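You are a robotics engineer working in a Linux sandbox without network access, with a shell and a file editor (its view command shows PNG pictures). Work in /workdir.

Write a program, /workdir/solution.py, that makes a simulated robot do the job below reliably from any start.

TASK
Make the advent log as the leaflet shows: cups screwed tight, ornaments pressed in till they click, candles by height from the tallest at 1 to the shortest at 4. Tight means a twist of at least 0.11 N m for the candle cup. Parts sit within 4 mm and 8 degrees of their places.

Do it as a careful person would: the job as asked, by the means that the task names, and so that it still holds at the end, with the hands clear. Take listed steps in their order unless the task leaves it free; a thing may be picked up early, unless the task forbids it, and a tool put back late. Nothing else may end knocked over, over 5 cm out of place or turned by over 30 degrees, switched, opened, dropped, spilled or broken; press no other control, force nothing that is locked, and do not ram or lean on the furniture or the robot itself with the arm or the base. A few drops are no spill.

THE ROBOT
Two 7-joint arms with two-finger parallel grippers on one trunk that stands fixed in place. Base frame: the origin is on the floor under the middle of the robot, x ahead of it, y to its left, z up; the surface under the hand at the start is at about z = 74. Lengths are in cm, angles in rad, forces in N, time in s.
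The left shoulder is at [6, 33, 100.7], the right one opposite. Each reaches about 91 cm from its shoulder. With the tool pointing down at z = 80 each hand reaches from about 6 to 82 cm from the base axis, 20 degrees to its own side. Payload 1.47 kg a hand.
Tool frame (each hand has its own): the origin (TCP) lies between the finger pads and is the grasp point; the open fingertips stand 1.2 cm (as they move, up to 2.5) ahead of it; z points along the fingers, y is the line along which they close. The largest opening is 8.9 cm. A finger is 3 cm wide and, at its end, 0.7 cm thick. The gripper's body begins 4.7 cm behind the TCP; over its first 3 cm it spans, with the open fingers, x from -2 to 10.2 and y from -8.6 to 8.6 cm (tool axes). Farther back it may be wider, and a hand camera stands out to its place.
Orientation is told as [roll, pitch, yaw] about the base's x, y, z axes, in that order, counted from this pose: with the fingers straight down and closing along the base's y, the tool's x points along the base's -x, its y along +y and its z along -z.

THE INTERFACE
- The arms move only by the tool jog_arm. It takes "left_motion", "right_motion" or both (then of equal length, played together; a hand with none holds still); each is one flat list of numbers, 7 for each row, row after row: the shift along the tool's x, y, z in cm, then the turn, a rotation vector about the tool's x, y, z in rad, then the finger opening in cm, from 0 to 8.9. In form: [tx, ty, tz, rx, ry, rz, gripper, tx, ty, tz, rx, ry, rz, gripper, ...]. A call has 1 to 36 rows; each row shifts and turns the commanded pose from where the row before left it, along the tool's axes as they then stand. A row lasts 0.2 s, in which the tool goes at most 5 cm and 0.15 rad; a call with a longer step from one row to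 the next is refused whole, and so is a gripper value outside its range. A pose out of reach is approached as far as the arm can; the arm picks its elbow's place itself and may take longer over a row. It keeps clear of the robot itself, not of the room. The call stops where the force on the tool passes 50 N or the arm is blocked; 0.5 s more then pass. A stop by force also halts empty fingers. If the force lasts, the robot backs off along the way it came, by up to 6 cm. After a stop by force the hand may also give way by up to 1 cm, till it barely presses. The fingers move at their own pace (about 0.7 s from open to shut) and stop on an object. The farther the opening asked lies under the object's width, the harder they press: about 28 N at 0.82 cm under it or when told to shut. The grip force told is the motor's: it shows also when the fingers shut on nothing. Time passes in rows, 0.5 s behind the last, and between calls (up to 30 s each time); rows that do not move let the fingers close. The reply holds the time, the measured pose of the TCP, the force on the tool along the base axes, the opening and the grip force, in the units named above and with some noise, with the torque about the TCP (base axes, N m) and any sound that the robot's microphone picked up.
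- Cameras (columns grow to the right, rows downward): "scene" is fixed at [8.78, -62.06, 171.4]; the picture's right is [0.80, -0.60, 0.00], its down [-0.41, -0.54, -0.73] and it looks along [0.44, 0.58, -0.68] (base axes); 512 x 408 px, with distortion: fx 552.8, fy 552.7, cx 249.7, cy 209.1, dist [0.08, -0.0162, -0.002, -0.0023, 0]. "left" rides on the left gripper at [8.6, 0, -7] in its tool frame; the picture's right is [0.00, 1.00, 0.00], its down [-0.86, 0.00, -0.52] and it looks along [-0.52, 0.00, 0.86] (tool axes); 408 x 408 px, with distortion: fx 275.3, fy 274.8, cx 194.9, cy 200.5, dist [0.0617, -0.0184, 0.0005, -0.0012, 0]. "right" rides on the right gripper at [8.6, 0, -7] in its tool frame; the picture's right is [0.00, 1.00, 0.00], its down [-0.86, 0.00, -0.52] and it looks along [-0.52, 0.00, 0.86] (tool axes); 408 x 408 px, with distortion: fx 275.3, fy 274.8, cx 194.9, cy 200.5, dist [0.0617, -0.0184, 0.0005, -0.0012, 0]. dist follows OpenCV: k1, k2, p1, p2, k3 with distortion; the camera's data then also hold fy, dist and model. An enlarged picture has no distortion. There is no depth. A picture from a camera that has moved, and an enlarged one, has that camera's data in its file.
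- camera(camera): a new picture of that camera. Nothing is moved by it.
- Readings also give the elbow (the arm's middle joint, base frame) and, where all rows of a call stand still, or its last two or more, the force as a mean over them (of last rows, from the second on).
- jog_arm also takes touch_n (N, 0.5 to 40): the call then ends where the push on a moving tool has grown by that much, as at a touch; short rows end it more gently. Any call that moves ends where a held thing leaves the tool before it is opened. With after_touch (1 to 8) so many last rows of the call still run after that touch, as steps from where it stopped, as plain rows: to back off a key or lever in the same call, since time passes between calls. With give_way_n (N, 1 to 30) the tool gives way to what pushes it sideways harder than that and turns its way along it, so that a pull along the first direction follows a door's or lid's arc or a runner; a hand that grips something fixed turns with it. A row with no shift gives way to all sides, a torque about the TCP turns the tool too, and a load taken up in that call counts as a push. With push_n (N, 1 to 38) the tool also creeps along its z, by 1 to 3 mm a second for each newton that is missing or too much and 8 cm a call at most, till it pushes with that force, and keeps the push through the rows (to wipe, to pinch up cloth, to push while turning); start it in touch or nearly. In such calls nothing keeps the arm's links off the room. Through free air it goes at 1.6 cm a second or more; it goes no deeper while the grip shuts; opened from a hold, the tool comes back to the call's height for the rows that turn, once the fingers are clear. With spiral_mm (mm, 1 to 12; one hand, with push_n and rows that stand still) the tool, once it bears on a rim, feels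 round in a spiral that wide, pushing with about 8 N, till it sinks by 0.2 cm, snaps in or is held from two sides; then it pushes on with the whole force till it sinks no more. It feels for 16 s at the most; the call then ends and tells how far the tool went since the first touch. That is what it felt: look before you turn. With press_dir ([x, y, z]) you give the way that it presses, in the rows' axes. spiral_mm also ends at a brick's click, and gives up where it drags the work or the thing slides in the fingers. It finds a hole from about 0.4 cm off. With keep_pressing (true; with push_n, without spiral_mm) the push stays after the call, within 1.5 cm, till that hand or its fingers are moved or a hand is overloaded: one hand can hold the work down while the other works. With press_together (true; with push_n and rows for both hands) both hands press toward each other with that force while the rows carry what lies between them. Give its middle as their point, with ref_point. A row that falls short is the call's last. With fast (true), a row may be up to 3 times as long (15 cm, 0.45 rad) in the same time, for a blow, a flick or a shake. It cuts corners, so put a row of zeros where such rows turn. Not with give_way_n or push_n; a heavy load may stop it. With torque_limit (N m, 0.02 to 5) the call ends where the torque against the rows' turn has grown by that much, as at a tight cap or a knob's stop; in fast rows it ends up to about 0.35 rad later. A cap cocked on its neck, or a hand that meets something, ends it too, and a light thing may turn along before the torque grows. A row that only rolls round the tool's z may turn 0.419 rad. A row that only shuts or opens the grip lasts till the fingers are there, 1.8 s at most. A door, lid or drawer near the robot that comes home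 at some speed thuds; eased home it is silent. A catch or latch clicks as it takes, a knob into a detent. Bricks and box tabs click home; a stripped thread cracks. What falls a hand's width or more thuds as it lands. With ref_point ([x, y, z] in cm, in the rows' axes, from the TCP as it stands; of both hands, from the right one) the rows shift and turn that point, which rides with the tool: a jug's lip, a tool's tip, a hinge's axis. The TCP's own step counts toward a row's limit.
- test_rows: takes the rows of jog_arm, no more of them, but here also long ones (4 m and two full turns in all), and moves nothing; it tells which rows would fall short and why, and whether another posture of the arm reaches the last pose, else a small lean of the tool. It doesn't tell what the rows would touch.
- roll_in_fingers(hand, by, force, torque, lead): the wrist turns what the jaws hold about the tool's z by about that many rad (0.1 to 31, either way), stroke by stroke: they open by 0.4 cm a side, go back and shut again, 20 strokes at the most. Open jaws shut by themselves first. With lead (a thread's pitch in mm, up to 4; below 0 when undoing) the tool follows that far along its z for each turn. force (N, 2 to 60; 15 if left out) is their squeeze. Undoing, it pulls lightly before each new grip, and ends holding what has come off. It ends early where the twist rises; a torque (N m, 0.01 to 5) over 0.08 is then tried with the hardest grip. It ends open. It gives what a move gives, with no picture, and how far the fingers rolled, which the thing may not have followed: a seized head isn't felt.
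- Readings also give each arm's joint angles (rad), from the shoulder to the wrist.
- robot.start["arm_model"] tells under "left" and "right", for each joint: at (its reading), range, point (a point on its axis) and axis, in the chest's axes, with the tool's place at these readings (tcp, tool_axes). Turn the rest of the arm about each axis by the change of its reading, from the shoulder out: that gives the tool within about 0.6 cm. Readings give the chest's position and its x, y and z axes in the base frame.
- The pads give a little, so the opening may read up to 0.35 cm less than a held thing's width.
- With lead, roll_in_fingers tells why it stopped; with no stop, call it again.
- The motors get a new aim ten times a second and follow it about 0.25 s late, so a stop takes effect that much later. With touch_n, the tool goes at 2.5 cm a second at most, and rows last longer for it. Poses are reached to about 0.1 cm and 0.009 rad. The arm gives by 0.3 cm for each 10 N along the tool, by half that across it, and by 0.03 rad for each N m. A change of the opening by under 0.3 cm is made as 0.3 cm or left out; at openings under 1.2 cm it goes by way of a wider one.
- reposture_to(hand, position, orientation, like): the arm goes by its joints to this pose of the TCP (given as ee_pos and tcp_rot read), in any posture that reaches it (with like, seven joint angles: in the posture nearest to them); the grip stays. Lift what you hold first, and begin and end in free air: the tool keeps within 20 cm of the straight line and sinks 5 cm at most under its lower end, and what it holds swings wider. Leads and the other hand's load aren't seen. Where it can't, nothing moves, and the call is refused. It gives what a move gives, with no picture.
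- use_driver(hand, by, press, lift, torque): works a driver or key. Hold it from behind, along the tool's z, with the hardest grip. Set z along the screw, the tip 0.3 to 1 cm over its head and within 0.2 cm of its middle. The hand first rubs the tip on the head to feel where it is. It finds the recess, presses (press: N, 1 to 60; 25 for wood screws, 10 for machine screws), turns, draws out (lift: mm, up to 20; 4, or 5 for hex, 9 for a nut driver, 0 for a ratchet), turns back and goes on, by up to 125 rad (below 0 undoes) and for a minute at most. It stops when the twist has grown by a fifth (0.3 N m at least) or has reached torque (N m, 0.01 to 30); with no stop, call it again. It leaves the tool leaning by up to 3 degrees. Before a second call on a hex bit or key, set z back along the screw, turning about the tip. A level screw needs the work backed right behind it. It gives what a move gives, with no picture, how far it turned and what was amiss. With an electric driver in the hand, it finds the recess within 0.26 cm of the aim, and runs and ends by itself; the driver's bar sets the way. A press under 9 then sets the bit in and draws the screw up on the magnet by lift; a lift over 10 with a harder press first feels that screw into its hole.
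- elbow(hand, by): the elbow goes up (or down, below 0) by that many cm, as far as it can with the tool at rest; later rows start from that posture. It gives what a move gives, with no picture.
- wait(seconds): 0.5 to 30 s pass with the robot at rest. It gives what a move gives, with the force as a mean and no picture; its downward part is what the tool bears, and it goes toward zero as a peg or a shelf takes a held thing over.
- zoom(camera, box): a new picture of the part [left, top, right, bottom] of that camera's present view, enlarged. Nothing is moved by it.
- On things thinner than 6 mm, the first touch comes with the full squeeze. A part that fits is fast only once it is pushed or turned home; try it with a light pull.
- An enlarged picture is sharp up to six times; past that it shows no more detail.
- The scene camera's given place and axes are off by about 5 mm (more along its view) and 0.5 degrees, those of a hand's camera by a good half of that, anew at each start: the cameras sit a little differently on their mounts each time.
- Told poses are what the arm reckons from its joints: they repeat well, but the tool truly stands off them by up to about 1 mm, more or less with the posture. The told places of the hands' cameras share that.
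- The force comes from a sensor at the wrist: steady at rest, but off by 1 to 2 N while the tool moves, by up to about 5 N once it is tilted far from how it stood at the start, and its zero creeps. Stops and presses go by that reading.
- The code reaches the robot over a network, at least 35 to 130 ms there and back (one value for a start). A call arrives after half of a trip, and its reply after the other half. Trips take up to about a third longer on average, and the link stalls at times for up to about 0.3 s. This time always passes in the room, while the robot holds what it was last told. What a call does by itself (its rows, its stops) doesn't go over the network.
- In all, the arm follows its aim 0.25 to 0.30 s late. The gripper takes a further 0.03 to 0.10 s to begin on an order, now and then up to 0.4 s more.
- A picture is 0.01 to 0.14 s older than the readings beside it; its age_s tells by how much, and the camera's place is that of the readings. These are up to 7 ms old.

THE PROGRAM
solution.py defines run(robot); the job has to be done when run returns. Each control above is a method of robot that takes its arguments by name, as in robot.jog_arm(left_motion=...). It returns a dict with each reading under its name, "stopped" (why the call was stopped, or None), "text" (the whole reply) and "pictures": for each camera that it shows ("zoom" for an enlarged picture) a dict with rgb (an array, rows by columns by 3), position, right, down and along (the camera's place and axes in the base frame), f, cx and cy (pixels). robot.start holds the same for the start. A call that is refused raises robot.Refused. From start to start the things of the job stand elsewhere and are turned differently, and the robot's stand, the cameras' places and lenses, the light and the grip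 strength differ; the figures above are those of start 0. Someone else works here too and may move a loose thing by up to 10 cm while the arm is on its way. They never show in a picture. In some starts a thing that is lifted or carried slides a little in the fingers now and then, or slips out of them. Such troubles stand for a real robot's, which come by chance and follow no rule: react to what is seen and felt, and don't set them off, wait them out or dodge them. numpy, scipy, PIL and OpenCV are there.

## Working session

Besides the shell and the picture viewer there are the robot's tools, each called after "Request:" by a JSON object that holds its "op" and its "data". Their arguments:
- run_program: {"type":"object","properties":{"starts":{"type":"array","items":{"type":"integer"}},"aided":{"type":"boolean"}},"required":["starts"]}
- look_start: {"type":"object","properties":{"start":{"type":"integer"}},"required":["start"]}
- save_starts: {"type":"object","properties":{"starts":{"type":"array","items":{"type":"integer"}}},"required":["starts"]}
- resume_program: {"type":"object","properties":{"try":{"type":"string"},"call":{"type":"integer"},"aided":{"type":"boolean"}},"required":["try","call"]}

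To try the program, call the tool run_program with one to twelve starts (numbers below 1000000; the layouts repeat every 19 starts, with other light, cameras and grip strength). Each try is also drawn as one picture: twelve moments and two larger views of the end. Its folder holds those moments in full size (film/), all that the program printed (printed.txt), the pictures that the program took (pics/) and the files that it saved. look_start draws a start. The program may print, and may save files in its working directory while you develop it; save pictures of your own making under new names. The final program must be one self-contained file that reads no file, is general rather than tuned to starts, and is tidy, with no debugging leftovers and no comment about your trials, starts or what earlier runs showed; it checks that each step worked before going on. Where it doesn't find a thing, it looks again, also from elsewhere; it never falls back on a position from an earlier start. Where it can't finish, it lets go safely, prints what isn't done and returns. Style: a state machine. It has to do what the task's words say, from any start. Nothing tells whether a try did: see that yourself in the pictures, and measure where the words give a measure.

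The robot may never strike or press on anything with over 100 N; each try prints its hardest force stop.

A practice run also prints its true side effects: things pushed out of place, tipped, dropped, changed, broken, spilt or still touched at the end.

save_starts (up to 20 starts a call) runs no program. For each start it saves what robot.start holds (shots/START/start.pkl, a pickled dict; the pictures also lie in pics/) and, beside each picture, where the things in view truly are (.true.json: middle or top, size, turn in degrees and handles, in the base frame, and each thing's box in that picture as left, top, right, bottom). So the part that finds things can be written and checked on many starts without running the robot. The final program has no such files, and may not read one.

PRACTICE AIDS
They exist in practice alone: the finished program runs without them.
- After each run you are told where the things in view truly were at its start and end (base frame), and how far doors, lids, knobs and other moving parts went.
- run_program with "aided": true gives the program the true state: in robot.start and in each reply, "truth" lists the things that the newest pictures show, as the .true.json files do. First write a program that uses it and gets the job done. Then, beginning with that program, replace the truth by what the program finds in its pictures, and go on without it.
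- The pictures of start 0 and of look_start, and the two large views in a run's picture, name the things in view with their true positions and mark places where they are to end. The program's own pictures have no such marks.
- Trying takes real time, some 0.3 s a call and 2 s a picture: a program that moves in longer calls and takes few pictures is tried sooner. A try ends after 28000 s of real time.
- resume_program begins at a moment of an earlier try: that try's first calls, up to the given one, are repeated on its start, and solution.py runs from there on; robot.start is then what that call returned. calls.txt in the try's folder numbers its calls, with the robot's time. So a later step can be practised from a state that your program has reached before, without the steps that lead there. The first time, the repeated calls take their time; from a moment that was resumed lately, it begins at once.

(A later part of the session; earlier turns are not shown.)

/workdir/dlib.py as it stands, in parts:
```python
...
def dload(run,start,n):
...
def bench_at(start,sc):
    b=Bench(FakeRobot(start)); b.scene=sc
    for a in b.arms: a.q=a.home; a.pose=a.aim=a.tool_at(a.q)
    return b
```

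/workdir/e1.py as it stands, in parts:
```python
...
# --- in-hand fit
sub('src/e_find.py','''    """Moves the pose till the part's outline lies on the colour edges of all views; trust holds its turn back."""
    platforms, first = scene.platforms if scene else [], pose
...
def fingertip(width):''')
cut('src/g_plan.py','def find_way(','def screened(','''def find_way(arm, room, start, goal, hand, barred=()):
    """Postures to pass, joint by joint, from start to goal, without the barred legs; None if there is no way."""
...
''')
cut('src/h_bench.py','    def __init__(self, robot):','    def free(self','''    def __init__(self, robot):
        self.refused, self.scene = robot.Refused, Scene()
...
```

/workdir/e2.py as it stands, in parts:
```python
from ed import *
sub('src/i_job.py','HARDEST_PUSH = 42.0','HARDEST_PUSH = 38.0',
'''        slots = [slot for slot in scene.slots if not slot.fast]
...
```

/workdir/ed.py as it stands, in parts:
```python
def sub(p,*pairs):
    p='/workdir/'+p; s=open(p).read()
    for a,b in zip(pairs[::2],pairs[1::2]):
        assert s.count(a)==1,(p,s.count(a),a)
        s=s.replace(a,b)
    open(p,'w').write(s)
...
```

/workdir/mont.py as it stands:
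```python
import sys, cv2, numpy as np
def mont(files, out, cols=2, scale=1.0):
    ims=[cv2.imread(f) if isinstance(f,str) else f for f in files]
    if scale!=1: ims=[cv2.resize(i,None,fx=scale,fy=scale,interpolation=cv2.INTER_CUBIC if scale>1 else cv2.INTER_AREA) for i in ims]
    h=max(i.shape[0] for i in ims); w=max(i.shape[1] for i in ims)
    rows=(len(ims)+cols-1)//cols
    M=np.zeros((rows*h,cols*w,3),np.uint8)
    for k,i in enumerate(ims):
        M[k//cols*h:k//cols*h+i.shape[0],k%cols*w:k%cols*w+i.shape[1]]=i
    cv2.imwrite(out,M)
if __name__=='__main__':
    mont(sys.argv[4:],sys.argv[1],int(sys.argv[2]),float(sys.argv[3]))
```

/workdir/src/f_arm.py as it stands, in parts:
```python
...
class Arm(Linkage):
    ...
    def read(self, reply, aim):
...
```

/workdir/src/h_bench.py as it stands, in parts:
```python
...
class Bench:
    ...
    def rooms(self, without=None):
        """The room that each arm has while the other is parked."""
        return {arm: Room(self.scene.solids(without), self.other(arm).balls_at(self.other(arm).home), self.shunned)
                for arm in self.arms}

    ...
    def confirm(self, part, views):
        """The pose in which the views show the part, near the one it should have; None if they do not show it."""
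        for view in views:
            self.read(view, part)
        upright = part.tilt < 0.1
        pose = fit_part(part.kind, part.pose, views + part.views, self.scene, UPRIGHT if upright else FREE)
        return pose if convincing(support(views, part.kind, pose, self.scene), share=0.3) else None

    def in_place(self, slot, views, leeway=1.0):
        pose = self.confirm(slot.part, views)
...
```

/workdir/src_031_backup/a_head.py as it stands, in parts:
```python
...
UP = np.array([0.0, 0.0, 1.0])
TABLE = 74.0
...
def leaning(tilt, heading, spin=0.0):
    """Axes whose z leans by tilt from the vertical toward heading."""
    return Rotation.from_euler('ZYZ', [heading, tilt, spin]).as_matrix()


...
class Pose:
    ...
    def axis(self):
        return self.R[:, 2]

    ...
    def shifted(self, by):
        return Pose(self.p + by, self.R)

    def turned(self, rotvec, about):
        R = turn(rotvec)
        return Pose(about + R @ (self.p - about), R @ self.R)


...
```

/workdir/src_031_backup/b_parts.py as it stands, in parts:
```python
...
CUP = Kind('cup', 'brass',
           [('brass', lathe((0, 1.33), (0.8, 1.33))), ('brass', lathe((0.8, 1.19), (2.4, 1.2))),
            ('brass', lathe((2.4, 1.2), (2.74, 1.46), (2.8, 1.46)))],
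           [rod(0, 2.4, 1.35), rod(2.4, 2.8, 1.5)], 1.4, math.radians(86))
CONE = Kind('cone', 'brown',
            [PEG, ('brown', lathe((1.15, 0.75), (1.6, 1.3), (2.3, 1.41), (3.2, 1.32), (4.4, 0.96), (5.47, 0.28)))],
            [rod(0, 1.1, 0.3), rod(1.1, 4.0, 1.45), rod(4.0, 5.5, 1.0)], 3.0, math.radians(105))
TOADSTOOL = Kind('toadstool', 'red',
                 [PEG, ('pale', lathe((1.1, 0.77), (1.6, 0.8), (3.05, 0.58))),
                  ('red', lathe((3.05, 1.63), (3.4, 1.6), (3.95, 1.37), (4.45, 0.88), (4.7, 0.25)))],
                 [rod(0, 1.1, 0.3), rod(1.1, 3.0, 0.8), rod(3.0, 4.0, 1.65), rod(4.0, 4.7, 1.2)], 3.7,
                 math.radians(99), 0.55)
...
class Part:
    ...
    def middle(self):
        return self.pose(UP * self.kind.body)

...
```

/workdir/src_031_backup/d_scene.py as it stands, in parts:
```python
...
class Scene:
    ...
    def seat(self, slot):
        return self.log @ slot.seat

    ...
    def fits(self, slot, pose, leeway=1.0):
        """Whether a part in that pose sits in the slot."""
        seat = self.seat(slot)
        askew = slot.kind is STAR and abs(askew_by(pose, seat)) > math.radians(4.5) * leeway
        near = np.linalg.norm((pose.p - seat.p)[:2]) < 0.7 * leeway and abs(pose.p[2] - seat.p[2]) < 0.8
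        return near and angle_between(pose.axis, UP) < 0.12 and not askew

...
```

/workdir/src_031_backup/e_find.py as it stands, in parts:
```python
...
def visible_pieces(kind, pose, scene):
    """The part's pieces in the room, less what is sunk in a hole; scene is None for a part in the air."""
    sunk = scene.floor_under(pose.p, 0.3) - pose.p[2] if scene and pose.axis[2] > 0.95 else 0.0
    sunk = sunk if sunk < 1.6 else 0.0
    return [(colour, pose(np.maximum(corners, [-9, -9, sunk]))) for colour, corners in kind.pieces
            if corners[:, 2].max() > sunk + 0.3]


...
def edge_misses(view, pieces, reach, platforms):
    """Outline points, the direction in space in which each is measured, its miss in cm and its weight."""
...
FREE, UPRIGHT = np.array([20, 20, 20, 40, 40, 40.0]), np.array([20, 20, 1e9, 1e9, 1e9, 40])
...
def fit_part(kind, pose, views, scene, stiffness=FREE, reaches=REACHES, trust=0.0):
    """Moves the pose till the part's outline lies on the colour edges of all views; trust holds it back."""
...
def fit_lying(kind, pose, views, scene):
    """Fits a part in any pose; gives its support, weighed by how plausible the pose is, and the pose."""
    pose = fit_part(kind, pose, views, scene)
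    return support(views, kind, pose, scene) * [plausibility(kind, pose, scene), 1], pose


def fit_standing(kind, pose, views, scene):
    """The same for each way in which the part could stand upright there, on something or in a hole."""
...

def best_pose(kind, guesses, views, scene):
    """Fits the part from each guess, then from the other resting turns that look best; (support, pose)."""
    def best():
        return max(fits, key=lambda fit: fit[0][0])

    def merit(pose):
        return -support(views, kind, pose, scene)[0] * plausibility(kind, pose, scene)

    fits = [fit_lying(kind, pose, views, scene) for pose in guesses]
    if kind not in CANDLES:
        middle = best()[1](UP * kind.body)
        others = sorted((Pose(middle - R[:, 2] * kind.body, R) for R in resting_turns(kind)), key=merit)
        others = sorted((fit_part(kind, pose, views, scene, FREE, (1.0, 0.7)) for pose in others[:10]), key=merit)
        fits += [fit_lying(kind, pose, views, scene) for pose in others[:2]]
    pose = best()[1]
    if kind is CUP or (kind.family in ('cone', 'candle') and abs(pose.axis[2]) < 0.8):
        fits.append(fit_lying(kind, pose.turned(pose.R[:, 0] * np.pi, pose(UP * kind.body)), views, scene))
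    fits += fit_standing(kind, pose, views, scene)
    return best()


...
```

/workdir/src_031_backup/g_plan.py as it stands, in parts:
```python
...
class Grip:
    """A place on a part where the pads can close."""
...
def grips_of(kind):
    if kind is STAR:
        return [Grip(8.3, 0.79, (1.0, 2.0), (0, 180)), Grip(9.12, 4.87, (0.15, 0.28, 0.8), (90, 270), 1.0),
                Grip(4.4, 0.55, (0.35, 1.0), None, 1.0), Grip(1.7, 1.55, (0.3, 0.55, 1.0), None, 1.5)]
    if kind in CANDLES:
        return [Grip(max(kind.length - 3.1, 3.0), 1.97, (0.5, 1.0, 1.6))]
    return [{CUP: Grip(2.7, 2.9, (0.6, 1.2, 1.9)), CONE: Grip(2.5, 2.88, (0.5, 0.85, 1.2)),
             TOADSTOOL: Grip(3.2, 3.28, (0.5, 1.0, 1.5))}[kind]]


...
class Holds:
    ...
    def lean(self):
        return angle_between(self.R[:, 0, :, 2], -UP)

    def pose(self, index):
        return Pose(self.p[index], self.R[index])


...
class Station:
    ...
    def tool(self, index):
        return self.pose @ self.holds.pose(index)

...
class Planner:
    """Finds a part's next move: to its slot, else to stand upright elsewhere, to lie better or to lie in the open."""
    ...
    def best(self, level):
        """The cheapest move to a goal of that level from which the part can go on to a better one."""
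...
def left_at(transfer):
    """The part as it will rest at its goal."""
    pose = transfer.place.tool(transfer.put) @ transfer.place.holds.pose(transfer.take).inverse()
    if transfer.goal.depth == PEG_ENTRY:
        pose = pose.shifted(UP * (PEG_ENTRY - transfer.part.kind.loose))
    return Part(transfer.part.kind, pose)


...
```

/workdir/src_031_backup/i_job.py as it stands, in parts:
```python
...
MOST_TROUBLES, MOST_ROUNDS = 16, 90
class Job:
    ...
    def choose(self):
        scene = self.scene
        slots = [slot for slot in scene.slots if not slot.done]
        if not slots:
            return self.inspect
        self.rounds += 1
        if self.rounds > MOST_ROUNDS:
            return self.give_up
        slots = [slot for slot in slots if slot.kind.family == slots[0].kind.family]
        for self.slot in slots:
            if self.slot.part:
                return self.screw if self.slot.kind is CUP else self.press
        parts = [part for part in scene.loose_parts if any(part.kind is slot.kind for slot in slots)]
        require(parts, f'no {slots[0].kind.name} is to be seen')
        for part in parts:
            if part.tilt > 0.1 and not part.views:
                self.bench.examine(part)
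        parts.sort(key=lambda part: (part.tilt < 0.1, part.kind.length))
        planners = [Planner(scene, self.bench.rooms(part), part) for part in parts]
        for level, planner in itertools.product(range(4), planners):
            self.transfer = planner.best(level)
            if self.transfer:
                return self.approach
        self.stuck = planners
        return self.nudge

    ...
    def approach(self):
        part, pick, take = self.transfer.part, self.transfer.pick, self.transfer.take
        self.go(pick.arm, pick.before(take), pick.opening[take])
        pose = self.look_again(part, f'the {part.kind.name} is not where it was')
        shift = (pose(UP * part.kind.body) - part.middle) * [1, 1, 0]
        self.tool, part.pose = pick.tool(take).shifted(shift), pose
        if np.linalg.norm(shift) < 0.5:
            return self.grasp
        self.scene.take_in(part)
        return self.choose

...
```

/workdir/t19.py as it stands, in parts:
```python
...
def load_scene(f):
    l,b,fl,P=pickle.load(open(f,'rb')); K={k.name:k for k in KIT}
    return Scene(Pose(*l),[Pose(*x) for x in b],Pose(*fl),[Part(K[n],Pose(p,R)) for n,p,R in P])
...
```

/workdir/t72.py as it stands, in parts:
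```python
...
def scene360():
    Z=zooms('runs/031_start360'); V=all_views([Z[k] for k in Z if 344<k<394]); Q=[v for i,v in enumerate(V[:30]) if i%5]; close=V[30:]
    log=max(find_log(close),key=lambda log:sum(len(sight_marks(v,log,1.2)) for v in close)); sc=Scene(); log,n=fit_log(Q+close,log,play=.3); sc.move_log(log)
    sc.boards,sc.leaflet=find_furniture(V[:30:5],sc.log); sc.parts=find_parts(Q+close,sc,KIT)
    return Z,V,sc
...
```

```bash
cd /workdir && cat ed.py && cat src/d_scene.py | sed -n 1,175p && cat hl.py | head -30 && cat dev.py
```

```text
def sub(p,*pairs):
    p='/workdir/'+p; s=open(p).read()
    for a,b in zip(pairs[::2],pairs[1::2]):
        assert s.count(a)==1,(p,s.count(a),a)
        s=s.replace(a,b)
    open(p,'w').write(s)
def cut(p,start,end,new):
    p='/workdir/'+p; s=open(p).read(); assert s.count(start)==1,(p,s.count(start),start); i=s.index(start); j=s.index(end,i) if end else len(s)
    open(p,'w').write(s[:i]+new+s[j:])


# ---------------------------------------------------------------- finding the log, the boards and the leaflet

MARK_STEP = 0.05
LOG_MARKS = [np.array([hole]) for holes in HOLES.values() for hole in holes] + [np.array(d) for d in DIGITS]


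def draw_marks(marks, middle, half, step, yaw=0.0):
    """A picture of holes and digits as they lie on the log, round that middle."""
    n = round(half / step)
    image = np.zeros((2 * n + 1, 2 * n + 1), np.uint8)
    for mark in marks:
        points = np.round((((mark - middle) @ turn(UP * yaw)[:2, :2].T) / step + n) * 16).astype(np.int32)
        if len(mark) == 1:
            cv2.circle(image, points[0].tolist(), round(0.3 / step * 16), 255, -1, cv2.LINE_AA, 4)
        else:
            cv2.polylines(image, [points], False, 255, max(1, round(0.2 / step)), cv2.LINE_AA, 4)
    return cv2.GaussianBlur(image.astype(np.float32) / 255, (0, 0), 1.2)


def dark_marks(view, plane, half, step):
    """Small dark things on a bright ground, as they lie in that plane."""
    image = view.on_plane(view.rgb[..., 0].astype(np.float32), plane, half, step)
    n = round(0.5 / step) * 2 + 1
    ground = cv2.morphologyEx(image, cv2.MORPH_CLOSE, np.ones((n, n), np.uint8))
    return ramp(1 - image / (ground + 1), 0.2, 0.7) * ramp(ground, 70, 110)


def area_plane(z):
    return flat(*WORK_AREA.mean(0), z), np.ptp(WORK_AREA, axis=0) / 2


def area_point(index, step):
    """x and y of a (row, column) in a picture of the work area."""
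    return WORK_AREA[0] + np.array(index)[::-1] * step


def gather(views, images, z, step):
    """The mean of what the views show over the work area at height z."""
    plane, half = area_plane(z)
    total = sum(view.on_plane(image, plane, half, step) for view, image in zip(views, images))
    return total[..., :-1] / (total[..., -1:] + 0.5)


def peak(image):
    return np.unravel_index(np.argmax(image), image.shape)


def wood_and_bark(view):
    """In bright light the log's top looks as yellow as brass, so that counts as wood here."""
    maps, seen = view.colours(), 1 - view.robot_mask().astype(np.float32)
    wood, bark = np.minimum(maps['wood'] + maps['brass'], 1), np.maximum(maps['brown'], maps['black'])
    return np.dstack([wood, bark, np.ones_like(seen)]) * seen[..., None]


def disc_places(views):
    """The three places that look most like a wooden disc in a ring of bark, each with its score."""
    step = 0.5
    seen = gather(views, map(wood_and_bark, views), LOG_TOP, step)
    r = np.hypot(*np.meshgrid(span(12, step), span(12, step)))
    disc, ring = (r < LOG_RADIUS - 1).astype(np.float32), (abs(r - LOG_RADIUS + 0.2) < 0.4).astype(np.float32)
    score = (cv2.filter2D(seen[..., 0], -1, disc / disc.sum(), borderType=cv2.BORDER_CONSTANT)
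             + cv2.filter2D(seen[..., 1] - seen[..., 0], -1, ring / ring.sum(), borderType=cv2.BORDER_CONSTANT))
    for _ in range(3):
        row, column = peak(score)
        yield score.max(), flat(*area_point((row, column), step), LOG_TOP)
        cv2.circle(score, (int(column), int(row)), round(LOG_RADIUS / step), -1, -1)


def find_log(views):
    """Rough poses that the log may have, the likeliest first, as its outline, holes and digits tell."""
    step, turns = 0.1, np.radians(np.arange(0, 360, 3))
    patterns = [draw_marks(LOG_MARKS, 0, 9.8, step, yaw) for yaw in turns]
    inside = np.hypot(*np.meshgrid(span(11.8, step), span(11.8, step))) < LOG_RADIUS - 0.8
    guesses = []
    for score, plane in disc_places(views):
        marks = [dark_marks(view, plane, 11.8, step) * inside for view in views if view.shows(plane.p, 5)]
        if score < 0.4 or not marks:
            continue
        seen = cv2.GaussianBlur(np.mean(sorted(marks, key=np.sum)[-6:], 0), (0, 0), 1.5)
        fits = np.array([cv2.matchTemplate(seen, pattern, cv2.TM_CCOEFF_NORMED) for pattern in patterns])
        for _ in range(6):
            k, row, column = peak(fits)
            x, y = plane.p[:2] + np.array([column, row]) * step - 2.0
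            guesses.append((score + fits.max(), flat(x, y, LOG_TOP, turns[k])))
            fits[np.cos(turns - turns[k]) > 0.95] = -1
    return [log for _, log in sorted(guesses, key=lambda guess: -guess[0])[:6]]


def sight_marks(view, log, reach):
    """(place on the log, pixel) of each hole and digit seen within reach of where it should be."""
    found = []
    for mark in LOG_MARKS:
        middle = (mark.min(0) + mark.max(0)) / 2
        plane, half = log @ flat(*middle, 0), 0.6 if len(mark) == 1 else 1.25
        if not view.shows(plane.p, -half):
            continue
        fit = cv2.matchTemplate(dark_marks(view, plane, half + reach, MARK_STEP),
                                draw_marks([mark], middle, half, MARK_STEP), cv2.TM_CCOEFF_NORMED)
        row, column = peak(fit)
        if fit[row, column] < 0.8 or not (0 < row < len(fit) - 1 and 0 < column < len(fit) - 1):
            continue
        shift = [k + (c - a) / (2 * (2 * b - a - c) + 1e-9) for k, (a, b, c) in
                 ((column, fit[row, column - 1:column + 2]), (row, fit[row - 1:row + 2, column]))]
        found.append((np.append(middle, 0), view.project(plane([*(np.array(shift) * MARK_STEP - reach), 0]))))
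    return found


def fit_log(views, log, off=1.2, play=0.0):
    """The log's exact pose, off the given one by that much at most, and how many sightings agree.

    With play, the cameras' mounts are fitted too, as ones that may be off by that much."""
    def unpack(x):
        for camera, mount, change in zip(cameras, mounts, x[3:].reshape(-1, 6)):
            camera.mount = mount @ Pose(change[:3], turn(change[3:]))
        return flat(x[0], x[1], LOG_TOP, x[2])

    def misses(x):
        pose = unpack(x)
        return np.vstack([(view.project(pose(places)) - pixels) / (view.scale(log.p) * 0.03 + 0.2)
                          for view, places, pixels in sightings])

    cameras = list(dict.fromkeys(view.camera for view in views if play))
    mounts = [camera.mount for camera in cameras]
    x = np.r_[log.p[:2], yaw_of(log), np.zeros(6 * len(cameras))]
    start, doubt = x.copy(), np.r_[off / 3, off / 3, off / 30, np.tile([play] * 3 + [play / 60] * 3, len(cameras))]
    for reach in (off, 0.4):
        sightings = [(view, *map(np.array, zip(*found))) for view in views if (found := sight_marks(view, log, reach))]
        if not sightings:
            return log, 0
        x = least_squares(lambda x: np.r_[misses(x).ravel(), (x - start) / doubt], x, x_scale=doubt, loss='soft_l1').x
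        log = unpack(x)
    return log, int(np.sum(np.linalg.norm(misses(x), axis=1) < 4))


def find_shape(seen, step, weight, half, yaws):
    """Where a flat shape fits best in a picture of the work area: (score, x, y, yaw).

    weight(x, y) is positive where the shape should show and negative where it should not."""
    def kernel(yaw, x, y):
        c, s = math.cos(yaw), math.sin(yaw)
        k = weight(c * x + s * y, c * y - s * x)
        return (k / np.abs(k).sum()).astype(np.float32)

    coarse, (x, y) = cv2.blur(seen, (3, 3))[::3, ::3].copy(), np.meshgrid(*[span(half, 3 * step)] * 2)
    fits = np.array([cv2.filter2D(coarse, -1, kernel(yaw, x, y), borderType=cv2.BORDER_CONSTANT) for yaw in yaws])
    k, *index = peak(fits)
    x, y = np.meshgrid(*[span(half, step)] * 2)
    patch = cv2.getRectSubPix(cv2.copyMakeBorder(seen, *[len(x)] * 4, cv2.BORDER_CONSTANT), (len(x) + 8,) * 2,
                              (3 * int(index[1]) + len(x), 3 * int(index[0]) + len(x)))
    yaws = yaws[k] + np.radians(span(3, 0.5))
    fits = np.array([cv2.matchTemplate(patch, kernel(yaw, x, y), cv2.TM_CCORR) for yaw in yaws])
    k, *shift = peak(fits)
    return fits.max(), *area_point(3 * np.array(index) + shift - 4, step), yaws[k]


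def log_corners(log):
    return log(lathe((-LOG_HEIGHT, LOG_RADIUS + 0.2), (0, LOG_RADIUS + 0.2)))


def surface_evidence(view, log):
    """For board and for paper: +1 where it shows, -1 where the ground shows, 0 where something hides it."""
    maps, hidden = view.colours(), view.robot_mask()
    view.paint(hidden, log_corners(log))
    seen = (1 - hidden) * np.clip(1 - maps['brass'] - maps['red'] - maps['black'], 0, 1)
    bright = ramp(view.rgb[..., 0] / np.float32(np.median(view.rgb[::4, ::4, 0]) + 1), 0.65, 0.85)
    return np.dstack([2 * maps['wood'] * bright - 1, 2 * maps['pale'] - 1, np.ones_like(seen)]) * seen[..., None]


def find_furniture(views, log):
    """The boards and the leaflet's stand, each as a pose on the table."""
    def board_weight(x, y):
        out = np.maximum(abs(x) - BOARD_SIZE[0] / 2, abs(y) - BOARD_SIZE[1] / 2)
        return np.clip(-out / 0.2, -1, 1) * ramp(abs(out), 2.0, 1.0)
from dlib import *
import re
def cases(runs,kinds=None):
  for run in runs:
    for d in sorted(glob.glob('runs/%03d_start*'%run)):
        st=int(d.split('start')[1]); L=open(d+'/dbg.txt').read()
        for f in sorted(glob.glob(d+'/d*_inhand_*.jpg')):
            if kinds and not any(x in f for x in kinds): continue
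            n=int(os.path.basename(f)[1:4]); r=dload(run,st,n)
            if not r: continue
            k,poses,V,sc,T=r; b=bench_at(st%19,sc)
            tool=V[0].told@CAMERA_ON_TOOL.inverse(); dd=pickle.load(open(d+'/d%03d.pkl'%n,'rb'))
            if 'tools' in dd: tool=min((Pose(*x) for x in dd['tools']),key=lambda x:np.linalg.norm(x.p-tool.p))
            w=float(re.findall(r' w ([\d.]+)',L[:L.rindex('ALIGN',0,L.index('inhand d%d '%n))])[-1])
            yield (run,st,n),k,poses,V,b,T,tool,w
import sys,glob,pickle,time
exec(''.join(open(f).read() for f in sorted(glob.glob(__import__('os').environ.get('SRC','/workdir/src')+'/*.py'))))
from ds import load,truth,mont
DEBUG=0
np.set_printoptions(precision=3,suppress=True,linewidth=170)
def dataset(i):
    V=load(i); cams={h:Camera() for h in HANDS}
    for h in HANDS: cams[h].balance([v['rgb'] for v in V if v['hand']==h and v['tag']==('wide',0)])
    out=[]
    for v in V:
        balls=np.zeros((0,4))
        if 'hand_balls' in globals():
            b=hand_balls(v['w']); T=tool_pose(v['pos'],v['rot']); balls=np.c_[T(b[:,:3]),b[:,3]]
        w=View(v,cams[v['hand']],balls); w.tag=v['tag']; w.hand=v['hand']; w.raw=v; out.append(w)
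    return out,cams,truth(V)
def setup(i):
    W,cams,T=dataset(i); sc=Scene()
    log=find_log([w for w in W if w.tag[0]=='log'])[0]
    sc.log,n=fit_log([w for w in W if w.tag[0] in('log','tile')],log,play=0.3)
    sc.boards,sc.leaflet=find_furniture([w for w in W if w.tag[0]=='wide'],sc.log)
    return W,cams,T,sc
def tname(k): return {'cup':'candle cup','cone':'frosted cone','toadstool':'wooden toadstool','star':'star pick'}.get(k.name,k.name)
def compare(p,T):
    c=p.pose(UP*p.kind.length/2)
    t=min((t for t in T if t['name']==tname(p.kind)),key=lambda t:np.linalg.norm(c-t['centre']))
    return c-t['centre'],np.degrees(p.tilt)-t['tilt'],t
def draw(view,parts,scale=1):
    im=cv2.resize(view.rgb[...,::-1],None,fx=scale,fy=scale)
    for p in parts:
        if view.shows(p.middle,3):
            for col,P,n in outline(view,visible_pieces(p.kind,p.pose,None)):
                for u in (view.project(P)+.5)*scale-.5: cv2.circle(im,(int(round(u[0]*16)),int(round(u[1]*16))),14,(0,255,0),-1,cv2.LINE_AA,4)
    return im
def scene_of(i):
    l,b,f,P=pickle.load(open('/workdir/v/scenes.pkl','rb'))[i]; K={k.name:k for k in KIT}
    return Scene(Pose(*l),l[0][1]+58,[Pose(*x) for x in b],Pose(*f),[Part(K[n],Pose(p,R)) for n,p,R in P])
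class FakeRobot:
    Refused=KeyError
    def __init__(s,i): s.start=pickle.load(open('/workdir/shots/%d/start.pkl'%i,'rb'))
```

```bash
cd /workdir && python3 - <<'E'
from ed import *
sub('src/g_plan.py',"""    return [{CUP: Grip(2.7, 2.9, (0.6, 1.2, 1.9)), CONE: Grip(2.5, 2.88, (0.5, 0.85, 1.2)),
             TOADSTOOL: Grip(3.2, 3.28, (0.5, 1.0, 1.5))}[kind]]
""","""    if kind is CUP:
        return [Grip(2.7, 2.9, (0.6, 1.2, 1.9)), Grip(0.4, 2.65, (0.6, 1.2), None, 4.0)]
    return [Grip(2.5, 2.88, (0.5, 0.85, 1.2)) if kind is CONE else Grip(3.2, 3.28, (0.5, 1.0, 1.5))]
""")
E
cat > t73.py <<'E'
from t72 import *
import os
if os.path.exists('/tmp/sc360.pkl'): sc=load_scene('/tmp/sc360.pkl')
else:
    Z,V,sc=scene360()
    pickle.dump(((sc.log.p,sc.log.R),[(b.p,b.R) for b in sc.boards],(sc.leaflet.p,sc.leaflet.R),[(p.kind.name,p.pose.p,p.pose.R) for p in sc.parts]),open('/tmp/sc360.pkl','wb')); sc=load_scene('/tmp/sc360.pkl')
b=bench_at(360%19,sc)
cups=[p for p in sc.parts if p.kind is CUP]; cup=min(cups,key=lambda p:p.middle[2]); print(sc.log.p,[(p.kind.name,p.middle.round(1),round(np.degrees(p.tilt))) for p in sc.parts])
def chain(part):
    out=[]
    for _ in range(5):
        pl=Planner(sc,b.rooms(part),part); t0=time.time()
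        for level in range(4):
            t=pl.best(level)
            if t: break
        if not t: out.append('NONE'); break
        out.append((level,t.pick.arm.hand,round(float(np.degrees(t.pick.holds.lean[t.take[0]]))),float(t.pick.holds.width[t.take[0]]),round(float(t.cost),1),round(time.time()-t0)))
        if level==0: break
        part.pose=left_at(t).pose
    return out
x,y,_=cup.middle
for name,p in (('table',np.array([x,y,TABLE+2.8])),*(('stud%d'%i,sc.seat(sc.slots[i]).p+UP*2.8) for i in range(4))):
    cup.pose=Pose(p,leaning(np.pi,0)); print(name,p,chain(cup))
E
time python3 t73.py
```

```text
[56.933  0.245 78.5  ] [('cup', array([52.2,  4.9, 79.9]), 0), ('cup', array([ 66.3, -13. ,  75.4]), 0), ('cup', array([52.3, -4.5, 79.9]), 0), ('cone', array([ 72.2, -10.2,  75.4]), 108), ('toadstool', array([ 60.8, -19.9,  78.2]), 0), ('tall candle', array([69.4, 18.7, 79.4]), 0), ('tallest candle', array([68.4, 24.5, 80.7]), 0), ('shortest candle', array([62. , 23.4, 76.9]), 0), ('cone', array([ 54.3, -19.9,  77.5]), 0), ('short candle', array([67.3, 30.5, 78.2]), 0), ('cup', array([61.7, -4.4, 79.9]), 0), ('star', array([ 67.3, -25.9,  82.8]), 0), ('toadstool', array([ 73.9, -24.9,  75. ]), 174)]
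table [ 66.299 -12.973  76.8  ] [(2, 'right', 145, 2.65, 11.8, 2), (0, 'right', 32, 2.9, 5.3, 0)]
stud0 [61.607  4.97  81.3  ] [(2, 'left', 115, 2.65, 11.2, 2), (0, 'left', 32, 2.9, 5.4, 0)]
stud1 [61.658 -4.43  81.3  ] ['NONE']
stud2 [52.258 -4.48  81.3  ] ['NONE']
stud3 [52.208  4.92  81.3  ] ['NONE']
real	0m26.532s
user	0m28.150s
sys	0m0.280s
```

```bash
cd /workdir && sed -n 175,303p src/d_scene.py
```

```text
        return np.clip(-out / 0.2, -1, 1) * ramp(abs(out), 2.0, 1.0)

    def sheet_weight(x, y):
        out = np.maximum(-x, abs(y) - SHEET_WIDTH / 2)
        return np.clip(-out / 0.2, -1, 1) * ramp(out, 3.0, 2.0) * (abs(x) < 1.3)

    step, boards = 0.15, []
    evidence = [surface_evidence(view, log) for view in views]
    wood = gather(views, evidence, TABLE + BOARD_SIZE[2], step)[..., 0].copy()
    for _ in range(2):
        score, x, y, yaw = find_shape(wood, step, board_weight, 16, np.radians(np.arange(0, 180, 4)))
        if score > 0.25:
            boards.append(flat(x, y, TABLE, yaw))
            corners = boards[-1](np.array([[-1, -1, 0], [1, -1, 0], [1, 1, 0], [-1, 1, 0]]) * BOARD_SIZE / 2)
            cv2.fillConvexPoly(wood, np.round((corners[:, :2] - WORK_AREA[0]) / step).astype(np.int32), -1)
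    paper = gather(views, evidence, TABLE, step)[..., 1].copy()
    score, x, y, yaw = find_shape(paper, step, sheet_weight, 25, np.radians(span(12, 2)))
    return boards, flat(x, y, TABLE, yaw) if score > 0.15 else None


def stand_solids(leaflet, half_width):
    sheet = leaflet @ Pose(np.zeros(3), turn([0, SHEET_LEAN, 0])) @ flat(1.5, 0, SHEET_LENGTH / 2)
    return [Solid(sheet, (1.9, half_width, SHEET_LENGTH / 2)),
            Solid(leaflet @ flat(STAND_DEPTH / 2, 0, 0), (STAND_DEPTH / 2, half_width, 0.3))]


NEXT_WORKPLACE = Solid(flat(75, -81, TABLE), (22, 20, 23))
WALL_FROM_LOG = 58.0


@dataclass(eq=False)
class Slot:
    """A place on the log and the state of the work there."""
    name: str
    kind: Kind
    seat: Pose
    part: Part = None
    fast: bool = False
    full_pushes: int = 0

    @property
    def done(self):
        return self.part and (self.fast or self.kind in CANDLES)


def leaflet_slots():
    """All slots, in the order of the leaflet's steps."""
    slots = [Slot(f'cup {k + 1}', CUP, flat(*stud, 0)) for k, stud in enumerate(STUDS)]
    slots += [Slot(kind.name, kind, flat(*hole, -PEG_LENGTH, np.pi / 2))
              for kind in (CONE, TOADSTOOL, STAR) for hole in HOLES[kind.name]]
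    return slots + [Slot(kind.name, kind, flat(*stud, CUP_FLOOR)) for kind, stud in zip(CANDLES, STUDS)]


@dataclass
class Scene:
    """Where everything was last seen."""
    log: Pose = None
    wall: float = 50.0      # how far to the left there is room
    boards: list = field(default_factory=list)
    leaflet: Pose = None
    parts: list = field(default_factory=list)
    slots: list = field(default_factory=leaflet_slots)

    @property
    def board_solids(self):
        return [Solid(board.shifted(UP * BOARD_SIZE[2] / 2), BOARD_SIZE / 2) for board in self.boards]

    @property
    def leaflet_solids(self):
        return stand_solids(self.leaflet, SHEET_WIDTH / 2 + 0.5) if self.leaflet else []

    @property
    def platforms(self):
        return [rod(-LOG_HEIGHT, 0, LOG_RADIUS).moved(self.log), *self.board_solids] if self.log else []

    def solids(self, without=None):
        parts = [solid for part in self.parts if part is not without for solid in part.solids]
        wall = Solid(flat(50, self.wall + 50, TABLE), (100, 50, 150))
        return self.platforms + self.leaflet_solids + parts + [wall, NEXT_WORKPLACE]

    def seat(self, slot):
        return self.log @ slot.seat

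    @property
    def loose_parts(self):
        return [part for part in self.parts if all(slot.part is not part for slot in self.slots)]

    @property
    def missing(self):
        kinds = list(KIT)
        for part in self.parts:
            kinds.remove(part.kind)
        return kinds

    def fits(self, slot, pose, leeway=1.0):
        """Whether a part in that pose sits in the slot."""
        seat = self.seat(slot)
        askew = slot.kind is STAR and abs(askew_by(pose, seat)) > math.radians(4.5) * leeway
        near = np.linalg.norm((pose.p - seat.p)[:2]) < 0.7 * leeway and abs(pose.p[2] - seat.p[2]) < 0.8
        return near and angle_between(pose.axis, UP) < 0.12 and not askew

    def take_in(self, part):
        """Notes a part that sits in its slot."""
        for slot in self.slots:
            if slot.kind is part.kind and not slot.part and self.fits(slot, part.pose):
                slot.part = part

    def resting(self, kind, pose, depth):
        """Where a part comes to rest that is let go in that pose, sunk in by that depth."""
        if pose.axis[2] < 0.97:
            return pose
        rise = {'cup': THREAD_LENGTH, 'candle': CUP_FLOOR}.get(kind.family, -kind.loose) if depth else 0.0
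        return flat(*pose.p[:2], self.floor_under(pose.p) + rise, yaw_of(pose))

    def move_log(self, log):
        """What stands on the log goes with it. Where it is first seen is the middle of the table."""
        if not self.log:
            self.wall = log.p[1] + WALL_FROM_LOG
        for part in self.parts:
            if self.floor_under(part.pose.p, -1.0) == LOG_TOP:
                part.pose = log @ self.log.inverse() @ part.pose
        self.log = log

    def floor_under(self, point, margin=0.0):
        """The height of the table, a board or the log at that place, or within the margin of it."""
        x, y = point[:2]
        tops = [solid.pose.p[2] + solid.half[-1] for solid in self.platforms
                if solid.distance(np.array([x, y, solid.pose.p[2]])) < margin]
        return max(tops, default=TABLE)
```

```bash
cd /workdir && python3 - <<'E'
from ed import *
sub('src/e_find.py',"""def best_pose(kind, guesses, views, scene):
""","""def end_over_end(kind, pose):
    return pose.turned(pose.R[:, 0] * np.pi, pose(UP * kind.body))


def right_way_round(kind, pose, views, scene):
    \"\"\"A cup covers much the same area end over end; it is taken to be so if its outline then fits clearly better.\"\"\"
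    def misfit(pose):
        rows = np.vstack([edge_misses(view, visible_pieces(kind, pose, scene), 0.3, scene.platforms) for view in views])
        return (np.minimum(abs(rows[:, 6]), 0.15) @ rows[:, 7] + 1) / (rows[:, 7].sum() + 1)

    if kind is not CUP:
        return pose
    other = fit_part(kind, end_over_end(kind, pose), views, scene, UPRIGHT if abs(pose.axis[2]) > 0.999 else FREE)
    return other if 1.3 * misfit(other) < misfit(pose) else pose


def best_pose(kind, guesses, views, scene):
""","""        fits.append(fit_lying(kind, pose.turned(pose.R[:, 0] * np.pi, pose(UP * kind.body)), views, scene))
    fits += fit_standing(kind, pose, views, scene)
    return best()
""","""        fits.append(fit_lying(kind, end_over_end(kind, pose), views, scene))
    fits += fit_standing(kind, pose, views, scene)
    seen, pose = best()
    return seen, right_way_round(kind, pose, views, scene)
""")
sub('src/h_bench.py',"""        pose = fit_part(part.kind, part.pose, views + part.views, self.scene, UPRIGHT if upright else FREE)
""","""        pose = fit_part(part.kind, part.pose, views + part.views, self.scene, UPRIGHT if upright else FREE)
        if part in self.scene.loose_parts:
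            pose = right_way_round(part.kind, pose, views + part.views, self.scene)
""")
sub('src/i_job.py',"""        self.tool, part.pose = pick.tool(take).shifted(shift), pose
        if np.linalg.norm(shift) < 0.5:
""","""        as_planned = np.linalg.norm(shift) < 0.5 and pose.axis @ part.pose.axis > 0
        self.tool, part.pose = pick.tool(take).shifted(shift), pose
        if as_planned:
""","""        if self.rounds > MOST_ROUNDS:
""","""        if self.rounds > MOST_ROUNDS or self.troubles >= MOST_TROUBLES:
""")
E
ls runs/0{19,20,21,23,26}_start*/d*_*cup*.jpg | sed 's/.*d[0-9]*_//' | sort | uniq -c; cat dbg.py | head -90; cat t69.py; cat t66.py | head -30; nproc
```

```text
    888 confirm_cup.jpg
    242 cup.jpg
    113 examine_cup.jpg


# ======================= DEV ONLY =======================
import time as _time, pickle as _pk, traceback as _tb
np.set_printoptions(precision=2, suppress=True, linewidth=200)
_LOG = open('dbg.txt', 'w')
def D(*a):
    print(*a, file=_LOG); _LOG.flush()
_S = {'t': 0, 'truth': {}, 'n': 0, 'calls': 0, 'job': None}
_TN = {'cup': 'candle cup', 'cone': 'frosted cone', 'toadstool': 'wooden toadstool', 'star': 'star pick'}
def _err(kind, pose):
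    T = [t for t in _S.get('last') or [] if t['name'] == _TN.get(kind.name, kind.name)]
    c = pose(UP * kind.length / 2)
    if not T: return 'c %s tilt %.1f' % (c, np.degrees(angle_between(pose.axis, UP)))
    t = min(T, key=lambda t: np.linalg.norm(c - t['centre']))
    return 'c %s err %s tilt %.1f true %s' % (c, c - t['centre'], np.degrees(angle_between(pose.axis, UP)), t.get('tilt'))
def _draw(tag, views, kind, poses):
    ims = []
    for v in views:
        im = np.ascontiguousarray(v.rgb[..., ::-1])
        for pose, col in zip(poses, ((255, 128, 0), (0, 255, 0))):
            if pose is None: continue
            for _, P, _ in outline(v, visible_pieces(kind, pose, None)):
                for u in v.project(P): cv2.circle(im, (int(np.clip(u[0], -99, 999) * 16), int(np.clip(u[1], -99, 999) * 16)), 20, col, -1, cv2.LINE_AA, 4)
        ims.append(cv2.resize(im, (360, 360), interpolation=cv2.INTER_AREA))
    _S['n'] += 1
    sc = _S['job'].scene
    _pk.dump(dict(kind=kind.name, poses=[q and (q.p, q.R) for q in poses], truth=_S.get('last'), scene=_pack(sc), views=[_pv(v) for v in views], tools=[(a.pose.p, a.pose.R) for a in _S['job'].bench.arms]), open('d%03d.pkl' % _S['n'], 'wb'))
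    cv2.imwrite('d%03d_%s_%s.jpg' % (_S['n'], tag, kind.name.replace(' ', '')), np.hstack(ims))
    return _S['n']
def _pv(v): return (v.call, v.camera.white, v.camera.mount.p, v.camera.mount.R, v.robot_balls.astype(np.float32), dict(position=v.told.p, right=v.told.R[:, 0], down=v.told.R[:, 1], along=v.told.R[:, 2], f=v.f, cx=v.centre[0], cy=v.centre[1], rgb=cv2.imencode('.png', v.rgb)[1]))
def _pack(sc): return ((sc.log.p, sc.log.R), [(b.p, b.R) for b in sc.boards], (sc.leaflet.p, sc.leaflet.R), [(p.kind.name, p.pose.p, p.pose.R) for p in sc.parts])
_vinit = View.__init__
def _vi(self, *a): _vinit(self, *a); self.call = _S['calls']
View.__init__ = _vi
class _Spy:
    def __init__(s, robot): s.r = robot; s.start = robot.start; s.Refused = robot.Refused
    def __getattr__(s, name):
        def call(**k):
            try: r = getattr(s.r, name)(**k); _S['calls'] += 1
            except s.Refused as e:
                D('  REFUSED', name, k.get('hand'), np.array(k.get('like', [])), str(e)[:150]); raise
            if r.get('truth'): _S['last'] = r['truth']
            if name != 'zoom':
                _S['t'] = r['time']; h = k.get('hand') or ('left' if 'left_motion' in k else 'right')
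                o = {a: b for a, b in k.items() if a not in ('left_motion', 'right_motion', 'hand', 'like', 'position', 'orientation', 'press_dir', 'ref_point')}
                ex = [l for l in r['text'].split('\n') if l.startswith('heard') or 'went since' in l]
                D('      #%d %.0f %s %s' % (_S['calls'], r['time'], name[:3], h[0]), o or '', r[h + '_ee_pos'], np.degrees(r[h + '_tcp_rot']).round(), 'F', r[h + '_wrist_force'], 'Tz', r[h + '_ft_torque'][2], 'w', r[h + '_width'], ('q', np.array(r[h + '_joint angles'])) if name[:3] == 'rep' else '', (r['stopped'] or '').split(';')[0].replace('the force on the tool changed by as much as was asked', 'TOUCH').replace('the torque grew by the amount asked', 'TORQUE').replace(' hand)', ')'), ex or '')
            return r
        return call
def _wrap_state(name):
    f = getattr(Job, name)
    @functools.wraps(f)
    def g(self):
        D('%s t=%.0f cpu=%.0f' % (name.upper(), _S['t'], _time.process_time()))
        try: nxt = f(self)
        except Exception as e:
            D('  !!', name, repr(e))
            if not isinstance(e, Trouble): D(_tb.format_exc())
            raise
        sc = self.scene
        if name == 'survey':
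            D('  log', sc.log.p, np.degrees(yaw_of(sc.log)).round(1), 'boards', len(sc.boards), 'leaflet', sc.leaflet.p, 'parts', len(sc.parts), [(a.camera.mount.p, rotvec_of(a.camera.mount.R) * 57) for a in self.bench.arms])
            for p in sc.parts: D('   ', p.kind.name, p.middle, round(np.degrees(p.tilt)))
        if name in ('survey', 'choose'):
            _pk.dump(_pack(sc), open('scene_%04d.pkl' % _S['t'], 'wb'))
        if name == 'choose' and nxt and nxt.__name__ == 'approach':
            b = self.transfer; H = b.pick.holds; gl = b.goal; p = b.part
            D('  PLAN', p.kind.name, p.middle.round(), round(np.degrees(p.tilt)), b.pick.arm.hand, '->', 'SLOT' if gl.slot else 'hole' if gl.depth else 'up' if gl.pose.axis[2] > .9 else 'lie', gl.pose.p.round(1), 'lean', round(np.degrees(H.lean[b.take[0]])), 'w', H.width[b.take[0]], 'hold', H.p[b.take[0], 0], 'cost %.1f = %.1f %.1f %.1f' % (b.cost, H.cost[b.take], b.pick.cost[b.take], b.place.cost[b.put]))
        if STOP(self, name, nxt): return None
        return nxt
    setattr(Job, name, g)
for _n in ('survey', 'choose', 'approach', 'grasp', 'carry', 'align', 'lower', 'release', 'screw', 'press', 'nudge', 'inspect', 'recover', 'give_up', 'finish'):
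    if hasattr(Job, _n): _wrap_state(_n)
_confirm, _examine, _fit_held, _fit_log, _find_parts = Bench.confirm, Bench.examine, fit_held, fit_log, find_parts
def _c(self, part, views):
    pose = _confirm(self, part, views)
    n = _draw('confirm', views, part.kind, [part.pose, pose])
    D('  confirm d%d' % n, part.kind.name, *(('moved', pose.p - part.pose.p, _err(part.kind, pose), support(views, part.kind, pose, self.scene)) if pose else ('NONE', support(views, part.kind, part.pose, self.scene))))
    return pose
def _e(self, part):
    old = part.pose
    try: _examine(self, part)
    except Trouble:
        if _S.get('bp'): D('  examine FAILED d%d' % _draw('examfail', _S['bp'][0], part.kind, [old, _S['bp'][1][1]]), _S['bp'][1][0])
        raise
    D('  examine d%d' % _draw('examine', part.views, part.kind, [old, part.pose]), part.kind.name, _err(part.kind, part.pose), support(part.views, part.kind, part.pose, self.scene))
_best_pose = best_pose
def best_pose(kind, guesses, views, scene):
    r = _best_pose(kind, guesses, views, scene); _S['bp'] = (views, r); return r
# in-hand and confirm of brass parts under gain
from hl import *
runs=[int(x) for x in sys.argv[1].split(',')]; gains=[float(g) for g in sys.argv[2].split(',')]; kinds=sys.argv[3].split(',')
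def regain(V,gain):
    for v in V: v.rgb=np.clip(v.rgb*np.float32(gain),0,255).astype(np.uint8)
def show(tag,R):
    for f in sorted({r[0] for r in R}):
        a=np.array([r[1:] for r in R if r[0]==f]); print(tag,f,len(a),'xy mean %.3f p95 %.2f max %.2f | tilt mean %.1f max %.0f | share med %.2f p5 %.2f min %.2f | fails %d'%(a[:,0].mean(),np.percentile(a[:,0],95),a[:,0].max(),a[:,1].mean(),a[:,1].max(),np.median(a[:,2]),np.percentile(a[:,2],5),a[:,2].min(),a[:,3].sum()),flush=True)
for gain in gains:
    R=[]
    for id,k,poses,V,b,T,tool,w in cases(runs,kinds):
        part=Part(k,poses[0]); regain(V,gain)
        for v in V: mask_finger(b.read(v,part,held=True),tool,w)
        seen,pose=fit_held(k,poses[0],V,tool); e,a,t=compare(Part(k,pose),T)
        R.append((k.family,np.linalg.norm(e[:2]),abs(a),seen[0]/seen[1],not convincing(seen,3.0,.4)))
    show('g%.2f held'%gain,R); R=[]
    for run in runs:
        for d in sorted(glob.glob('runs/%03d_start*'%run)):
            st=int(d.split('start')[1]); b=None
            for f in sorted(glob.glob(d+'/d*_confirm_*.jpg')):
                if not any(x in f for x in kinds): continue
                k,poses,V,sc,T=dload(run,st,int(os.path.basename(f)[1:4]))
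                if poses[1] is None or sc.floor_under(poses[0].p)!=LOG_TOP: continue
                b=b or bench_at(st%19,sc); b.scene=sc; regain(V,gain)
                part=min(sc.parts,key=lambda p:np.linalg.norm(p.pose.p-poses[0].p))
                for v in V: b.read(v,part)
                pose=fit_part(k,poses[0],V,sc,UPRIGHT); seen=support(V,k,pose,sc)
                try: e,a,t=compare(Part(k,pose),T)
                except ValueError: continue
                R.append((k.family,np.linalg.norm(e[:2]),abs(np.degrees(yaw_of(pose)-yaw_of(poses[1])))*(k is STAR),seen[0]/seen[1],not convincing(seen,share=.3)))
    show('g%.2f conf'%gain,R)
from t64 import *
from mont import mont
import sys
def all_views(F):
    cams=[Camera(),Camera()]; P=[]
    for f in F:
        pic=json.load(open(f[:-4]+'.json')); pic['rgb']=cv2.imread(f)[...,::-1].copy(); P.append(pic)
    for h in (0,1): cams[h].balance([P[15*h+k]['rgb'] for k in (0,5,10)])
    V=[]
    for i,pic in enumerate(P[:34]):
        eye=Pose(np.array(pic['position']),np.array([pic['right'],pic['down'],pic['along']]).T); T=eye@CAMERA_ON_TOOL.inverse()
        V.append(View(pic,cams[i//15 if i<30 else int(i<32)],placed_balls(hand_balls(OPEN),T.p,T.R)))
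    return V
if __name__=='__main__':
    V=all_views(sorted(glob.glob('sv029/%s/*.png'%sys.argv[1])))
    ims=[]
    for i in map(int,sys.argv[2:]):
        v=V[i]; m=v.colours(); ims+=[v.rgb[...,::-1],(np.dstack([m['pale'],m['wood'],m['brass']])*255).astype(np.uint8)]
    print(V[0].camera.white,V[15].camera.white,ims[0].shape)
    mont([cv2.resize(i,(408,408)) for i in ims],'/tmp/o.png',4)
2
```

```bash
cd /workdir && cat > t74.py <<'E'
from hl import *
def mf(kind,pose,V,sc):
    rows=np.vstack([edge_misses(v,visible_pieces(kind,pose,sc),.3,sc.platforms) for v in V]); return (np.minimum(abs(rows[:,6]),.15)@rows[:,7]+1)/(rows[:,7].sum()+1)
tag=sys.argv[1]
for gain in map(float,sys.argv[2].split(',')):
  R=[]
  for run in map(int,sys.argv[3:]):
    for d in sorted(glob.glob('runs/%03d_start*'%run)):
        st=int(d.split('start')[1]); b=None
        for f in sorted(glob.glob(d+'/d*_%s_cup.jpg'%tag)):
            r=dload(run,st,int(os.path.basename(f)[1:4]))
            if not r: continue
            k,poses,V,sc,T=r
            if poses[1] is None or (tag=='confirm' and (len(V)>1 or poses[0].axis[2]<.99)): continue
            b=b or bench_at(st%19,sc); b.scene=sc; part=min(sc.parts,key=lambda p:np.linalg.norm(p.pose.p-poses[1].p))
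            for v in V: v.rgb=np.clip(v.rgb*np.float32(gain),0,255).astype(np.uint8); b.read(v,part)
            st_=UPRIGHT if abs(poses[1].axis[2])>.999 else FREE
            p=fit_part(k,poses[1],V,sc,st_); o=fit_part(k,end_over_end(k,p),V,sc,st_)
            R.append(mf(k,p,V,sc)/mf(k,o,V,sc))
            if R[-1]>1.1: print(f,gain,round(R[-1],2),round(np.degrees(Part(k,p).tilt)),flush=True)
  print(tag,gain,len(R),np.percentile(R,[0,5,50,75,90,95,100]),'would be caught if flipped: %.2f'%np.mean(np.array(R)<1/1.3),flush=True)
E
(timeout 560 python3 t74.py examine 1,0.75,1.2 19 20 21 23 26 > /tmp/a.txt 2>&1 &) ; timeout 560 python3 t74.py confirm 1,0.75,1.2 21 23 26; cat /tmp/a.txt
```

```text
runs/021_start246/d021_confirm_cup.jpg 1.0 1.11 0
runs/021_start265/d014_confirm_cup.jpg 1.0 1.14 0
runs/021_start265/d021_confirm_cup.jpg 1.0 1.12 0
confirm 1.0 379 [0.171 0.265 0.405 0.458 0.556 0.656 1.141] would be caught if flipped: 0.97
runs/021_start246/d021_confirm_cup.jpg 0.75 1.14 0
runs/021_start265/d021_confirm_cup.jpg 0.75 1.12 0
runs/023_start272/d011_confirm_cup.jpg 0.75 1.13 0
runs/023_start279/d009_confirm_cup.jpg 0.75 1.16 0
runs/023_start279/d024_confirm_cup.jpg 0.75 1.14 0
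runs/023_start280/d013_confirm_cup.jpg 0.75 1.35 0
runs/023_start281/d014_confirm_cup.jpg 0.75 1.12 0
runs/026_start310/d007_confirm_cup.jpg 0.75 1.17 0
confirm 0.75 379 [0.182 0.26  0.397 0.45  0.568 0.832 1.347] would be caught if flipped: 0.94
runs/021_start246/d019_confirm_cup.jpg 1.2 1.19 0
runs/021_start246/d021_confirm_cup.jpg 1.2 1.12 0
runs/021_start265/d021_confirm_cup.jpg 1.2 1.25 0
runs/023_start281/d010_confirm_cup.jpg 1.2 1.11 0
runs/023_start284/d019_confirm_cup.jpg 1.2 1.1 0
confirm 1.2 379 [0.138 0.272 0.42  0.471 0.557 0.643 1.246] would be caught if flipped: 0.98
runs/020_start225/d001_examine_cup.jpg 1.0 1.28 140
runs/026_start318/d018_examine_cup.jpg 1.0 1.19 89
examine 1.0 113 [0.441 0.517 0.661 0.74  0.837 0.988 1.282] would be caught if flipped: 0.81
runs/020_start225/d001_examine_cup.jpg 0.75 1.28 141
runs/026_start318/d018_examine_cup.jpg 0.75 1.22 90
examine 0.75 113 [0.375 0.499 0.658 0.727 0.872 0.966 1.282] would be caught if flipped: 0.81
runs/020_start225/d001_examine_cup.jpg 1.2 1.42 140
runs/026_start318/d018_examine_cup.jpg 1.2 1.19 90
examine 1.2 113 [0.422 0.526 0.654 0.723 0.818 0.949 1.42 ] would be caught if flipped: 0.86
```

```bash
cd /workdir && python3 mont.py /tmp/o.png 2 0.8 runs/020_start225/d001_examine_cup.jpg runs/026_start318/d018_examine_cup.jpg runs/021_start246/d021_confirm_cup.jpg runs/023_start280/d013_confirm_cup.jpg runs/021_start265/d021_confirm_cup.jpg runs/026_start310/d007_confirm_cup.jpg; grep -h -A1 "examine d1 " runs/020_start225/dbg.txt | cut -c1-200; grep -h -A12 "examine d18 " runs/026_start318/dbg.txt | grep -v '#' | cut -c1-200
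```

```text
  examine d1 cup c [ 69.16 -20.09  76.03] err [0.06 0.01 0.13] tilt 140.6 true 43 [13.52 16.42]
      #54 68 rep r  [36.07, -32.9, 105.41] [ -0. -24.  20.] F [0.1, 0.0, -0.1] Tz 0.0 w 8.88 ('q', array([-0.16, -0.96,  0.03,  2.65,  0.24,  1.09,  2.58]))  
  examine d18 cup c [ 38.03 -18.15  75.36] err [ 0.03 -0.05 -0.04] tilt 84.8 true 86 [15.52 18.16]
  PLAN cup [ 38. -18.  75.] 85 right -> SLOT [56.7 13.3 78.8] lean 32 w 2.9 hold [1.58 0.   3.91] cost 6.4 = 2.9 2.5 0.9
APPROACH t=522 cpu=40
  confirm d19 cup moved [-0.12 -0.02  0.1 ] c [ 37.88 -18.19  75.35] err [-0.12 -0.09 -0.05] tilt 89.5 true 86 [7.91 8.58]
GRASP t=529 cpu=41
CARRY t=536 cpu=41
```

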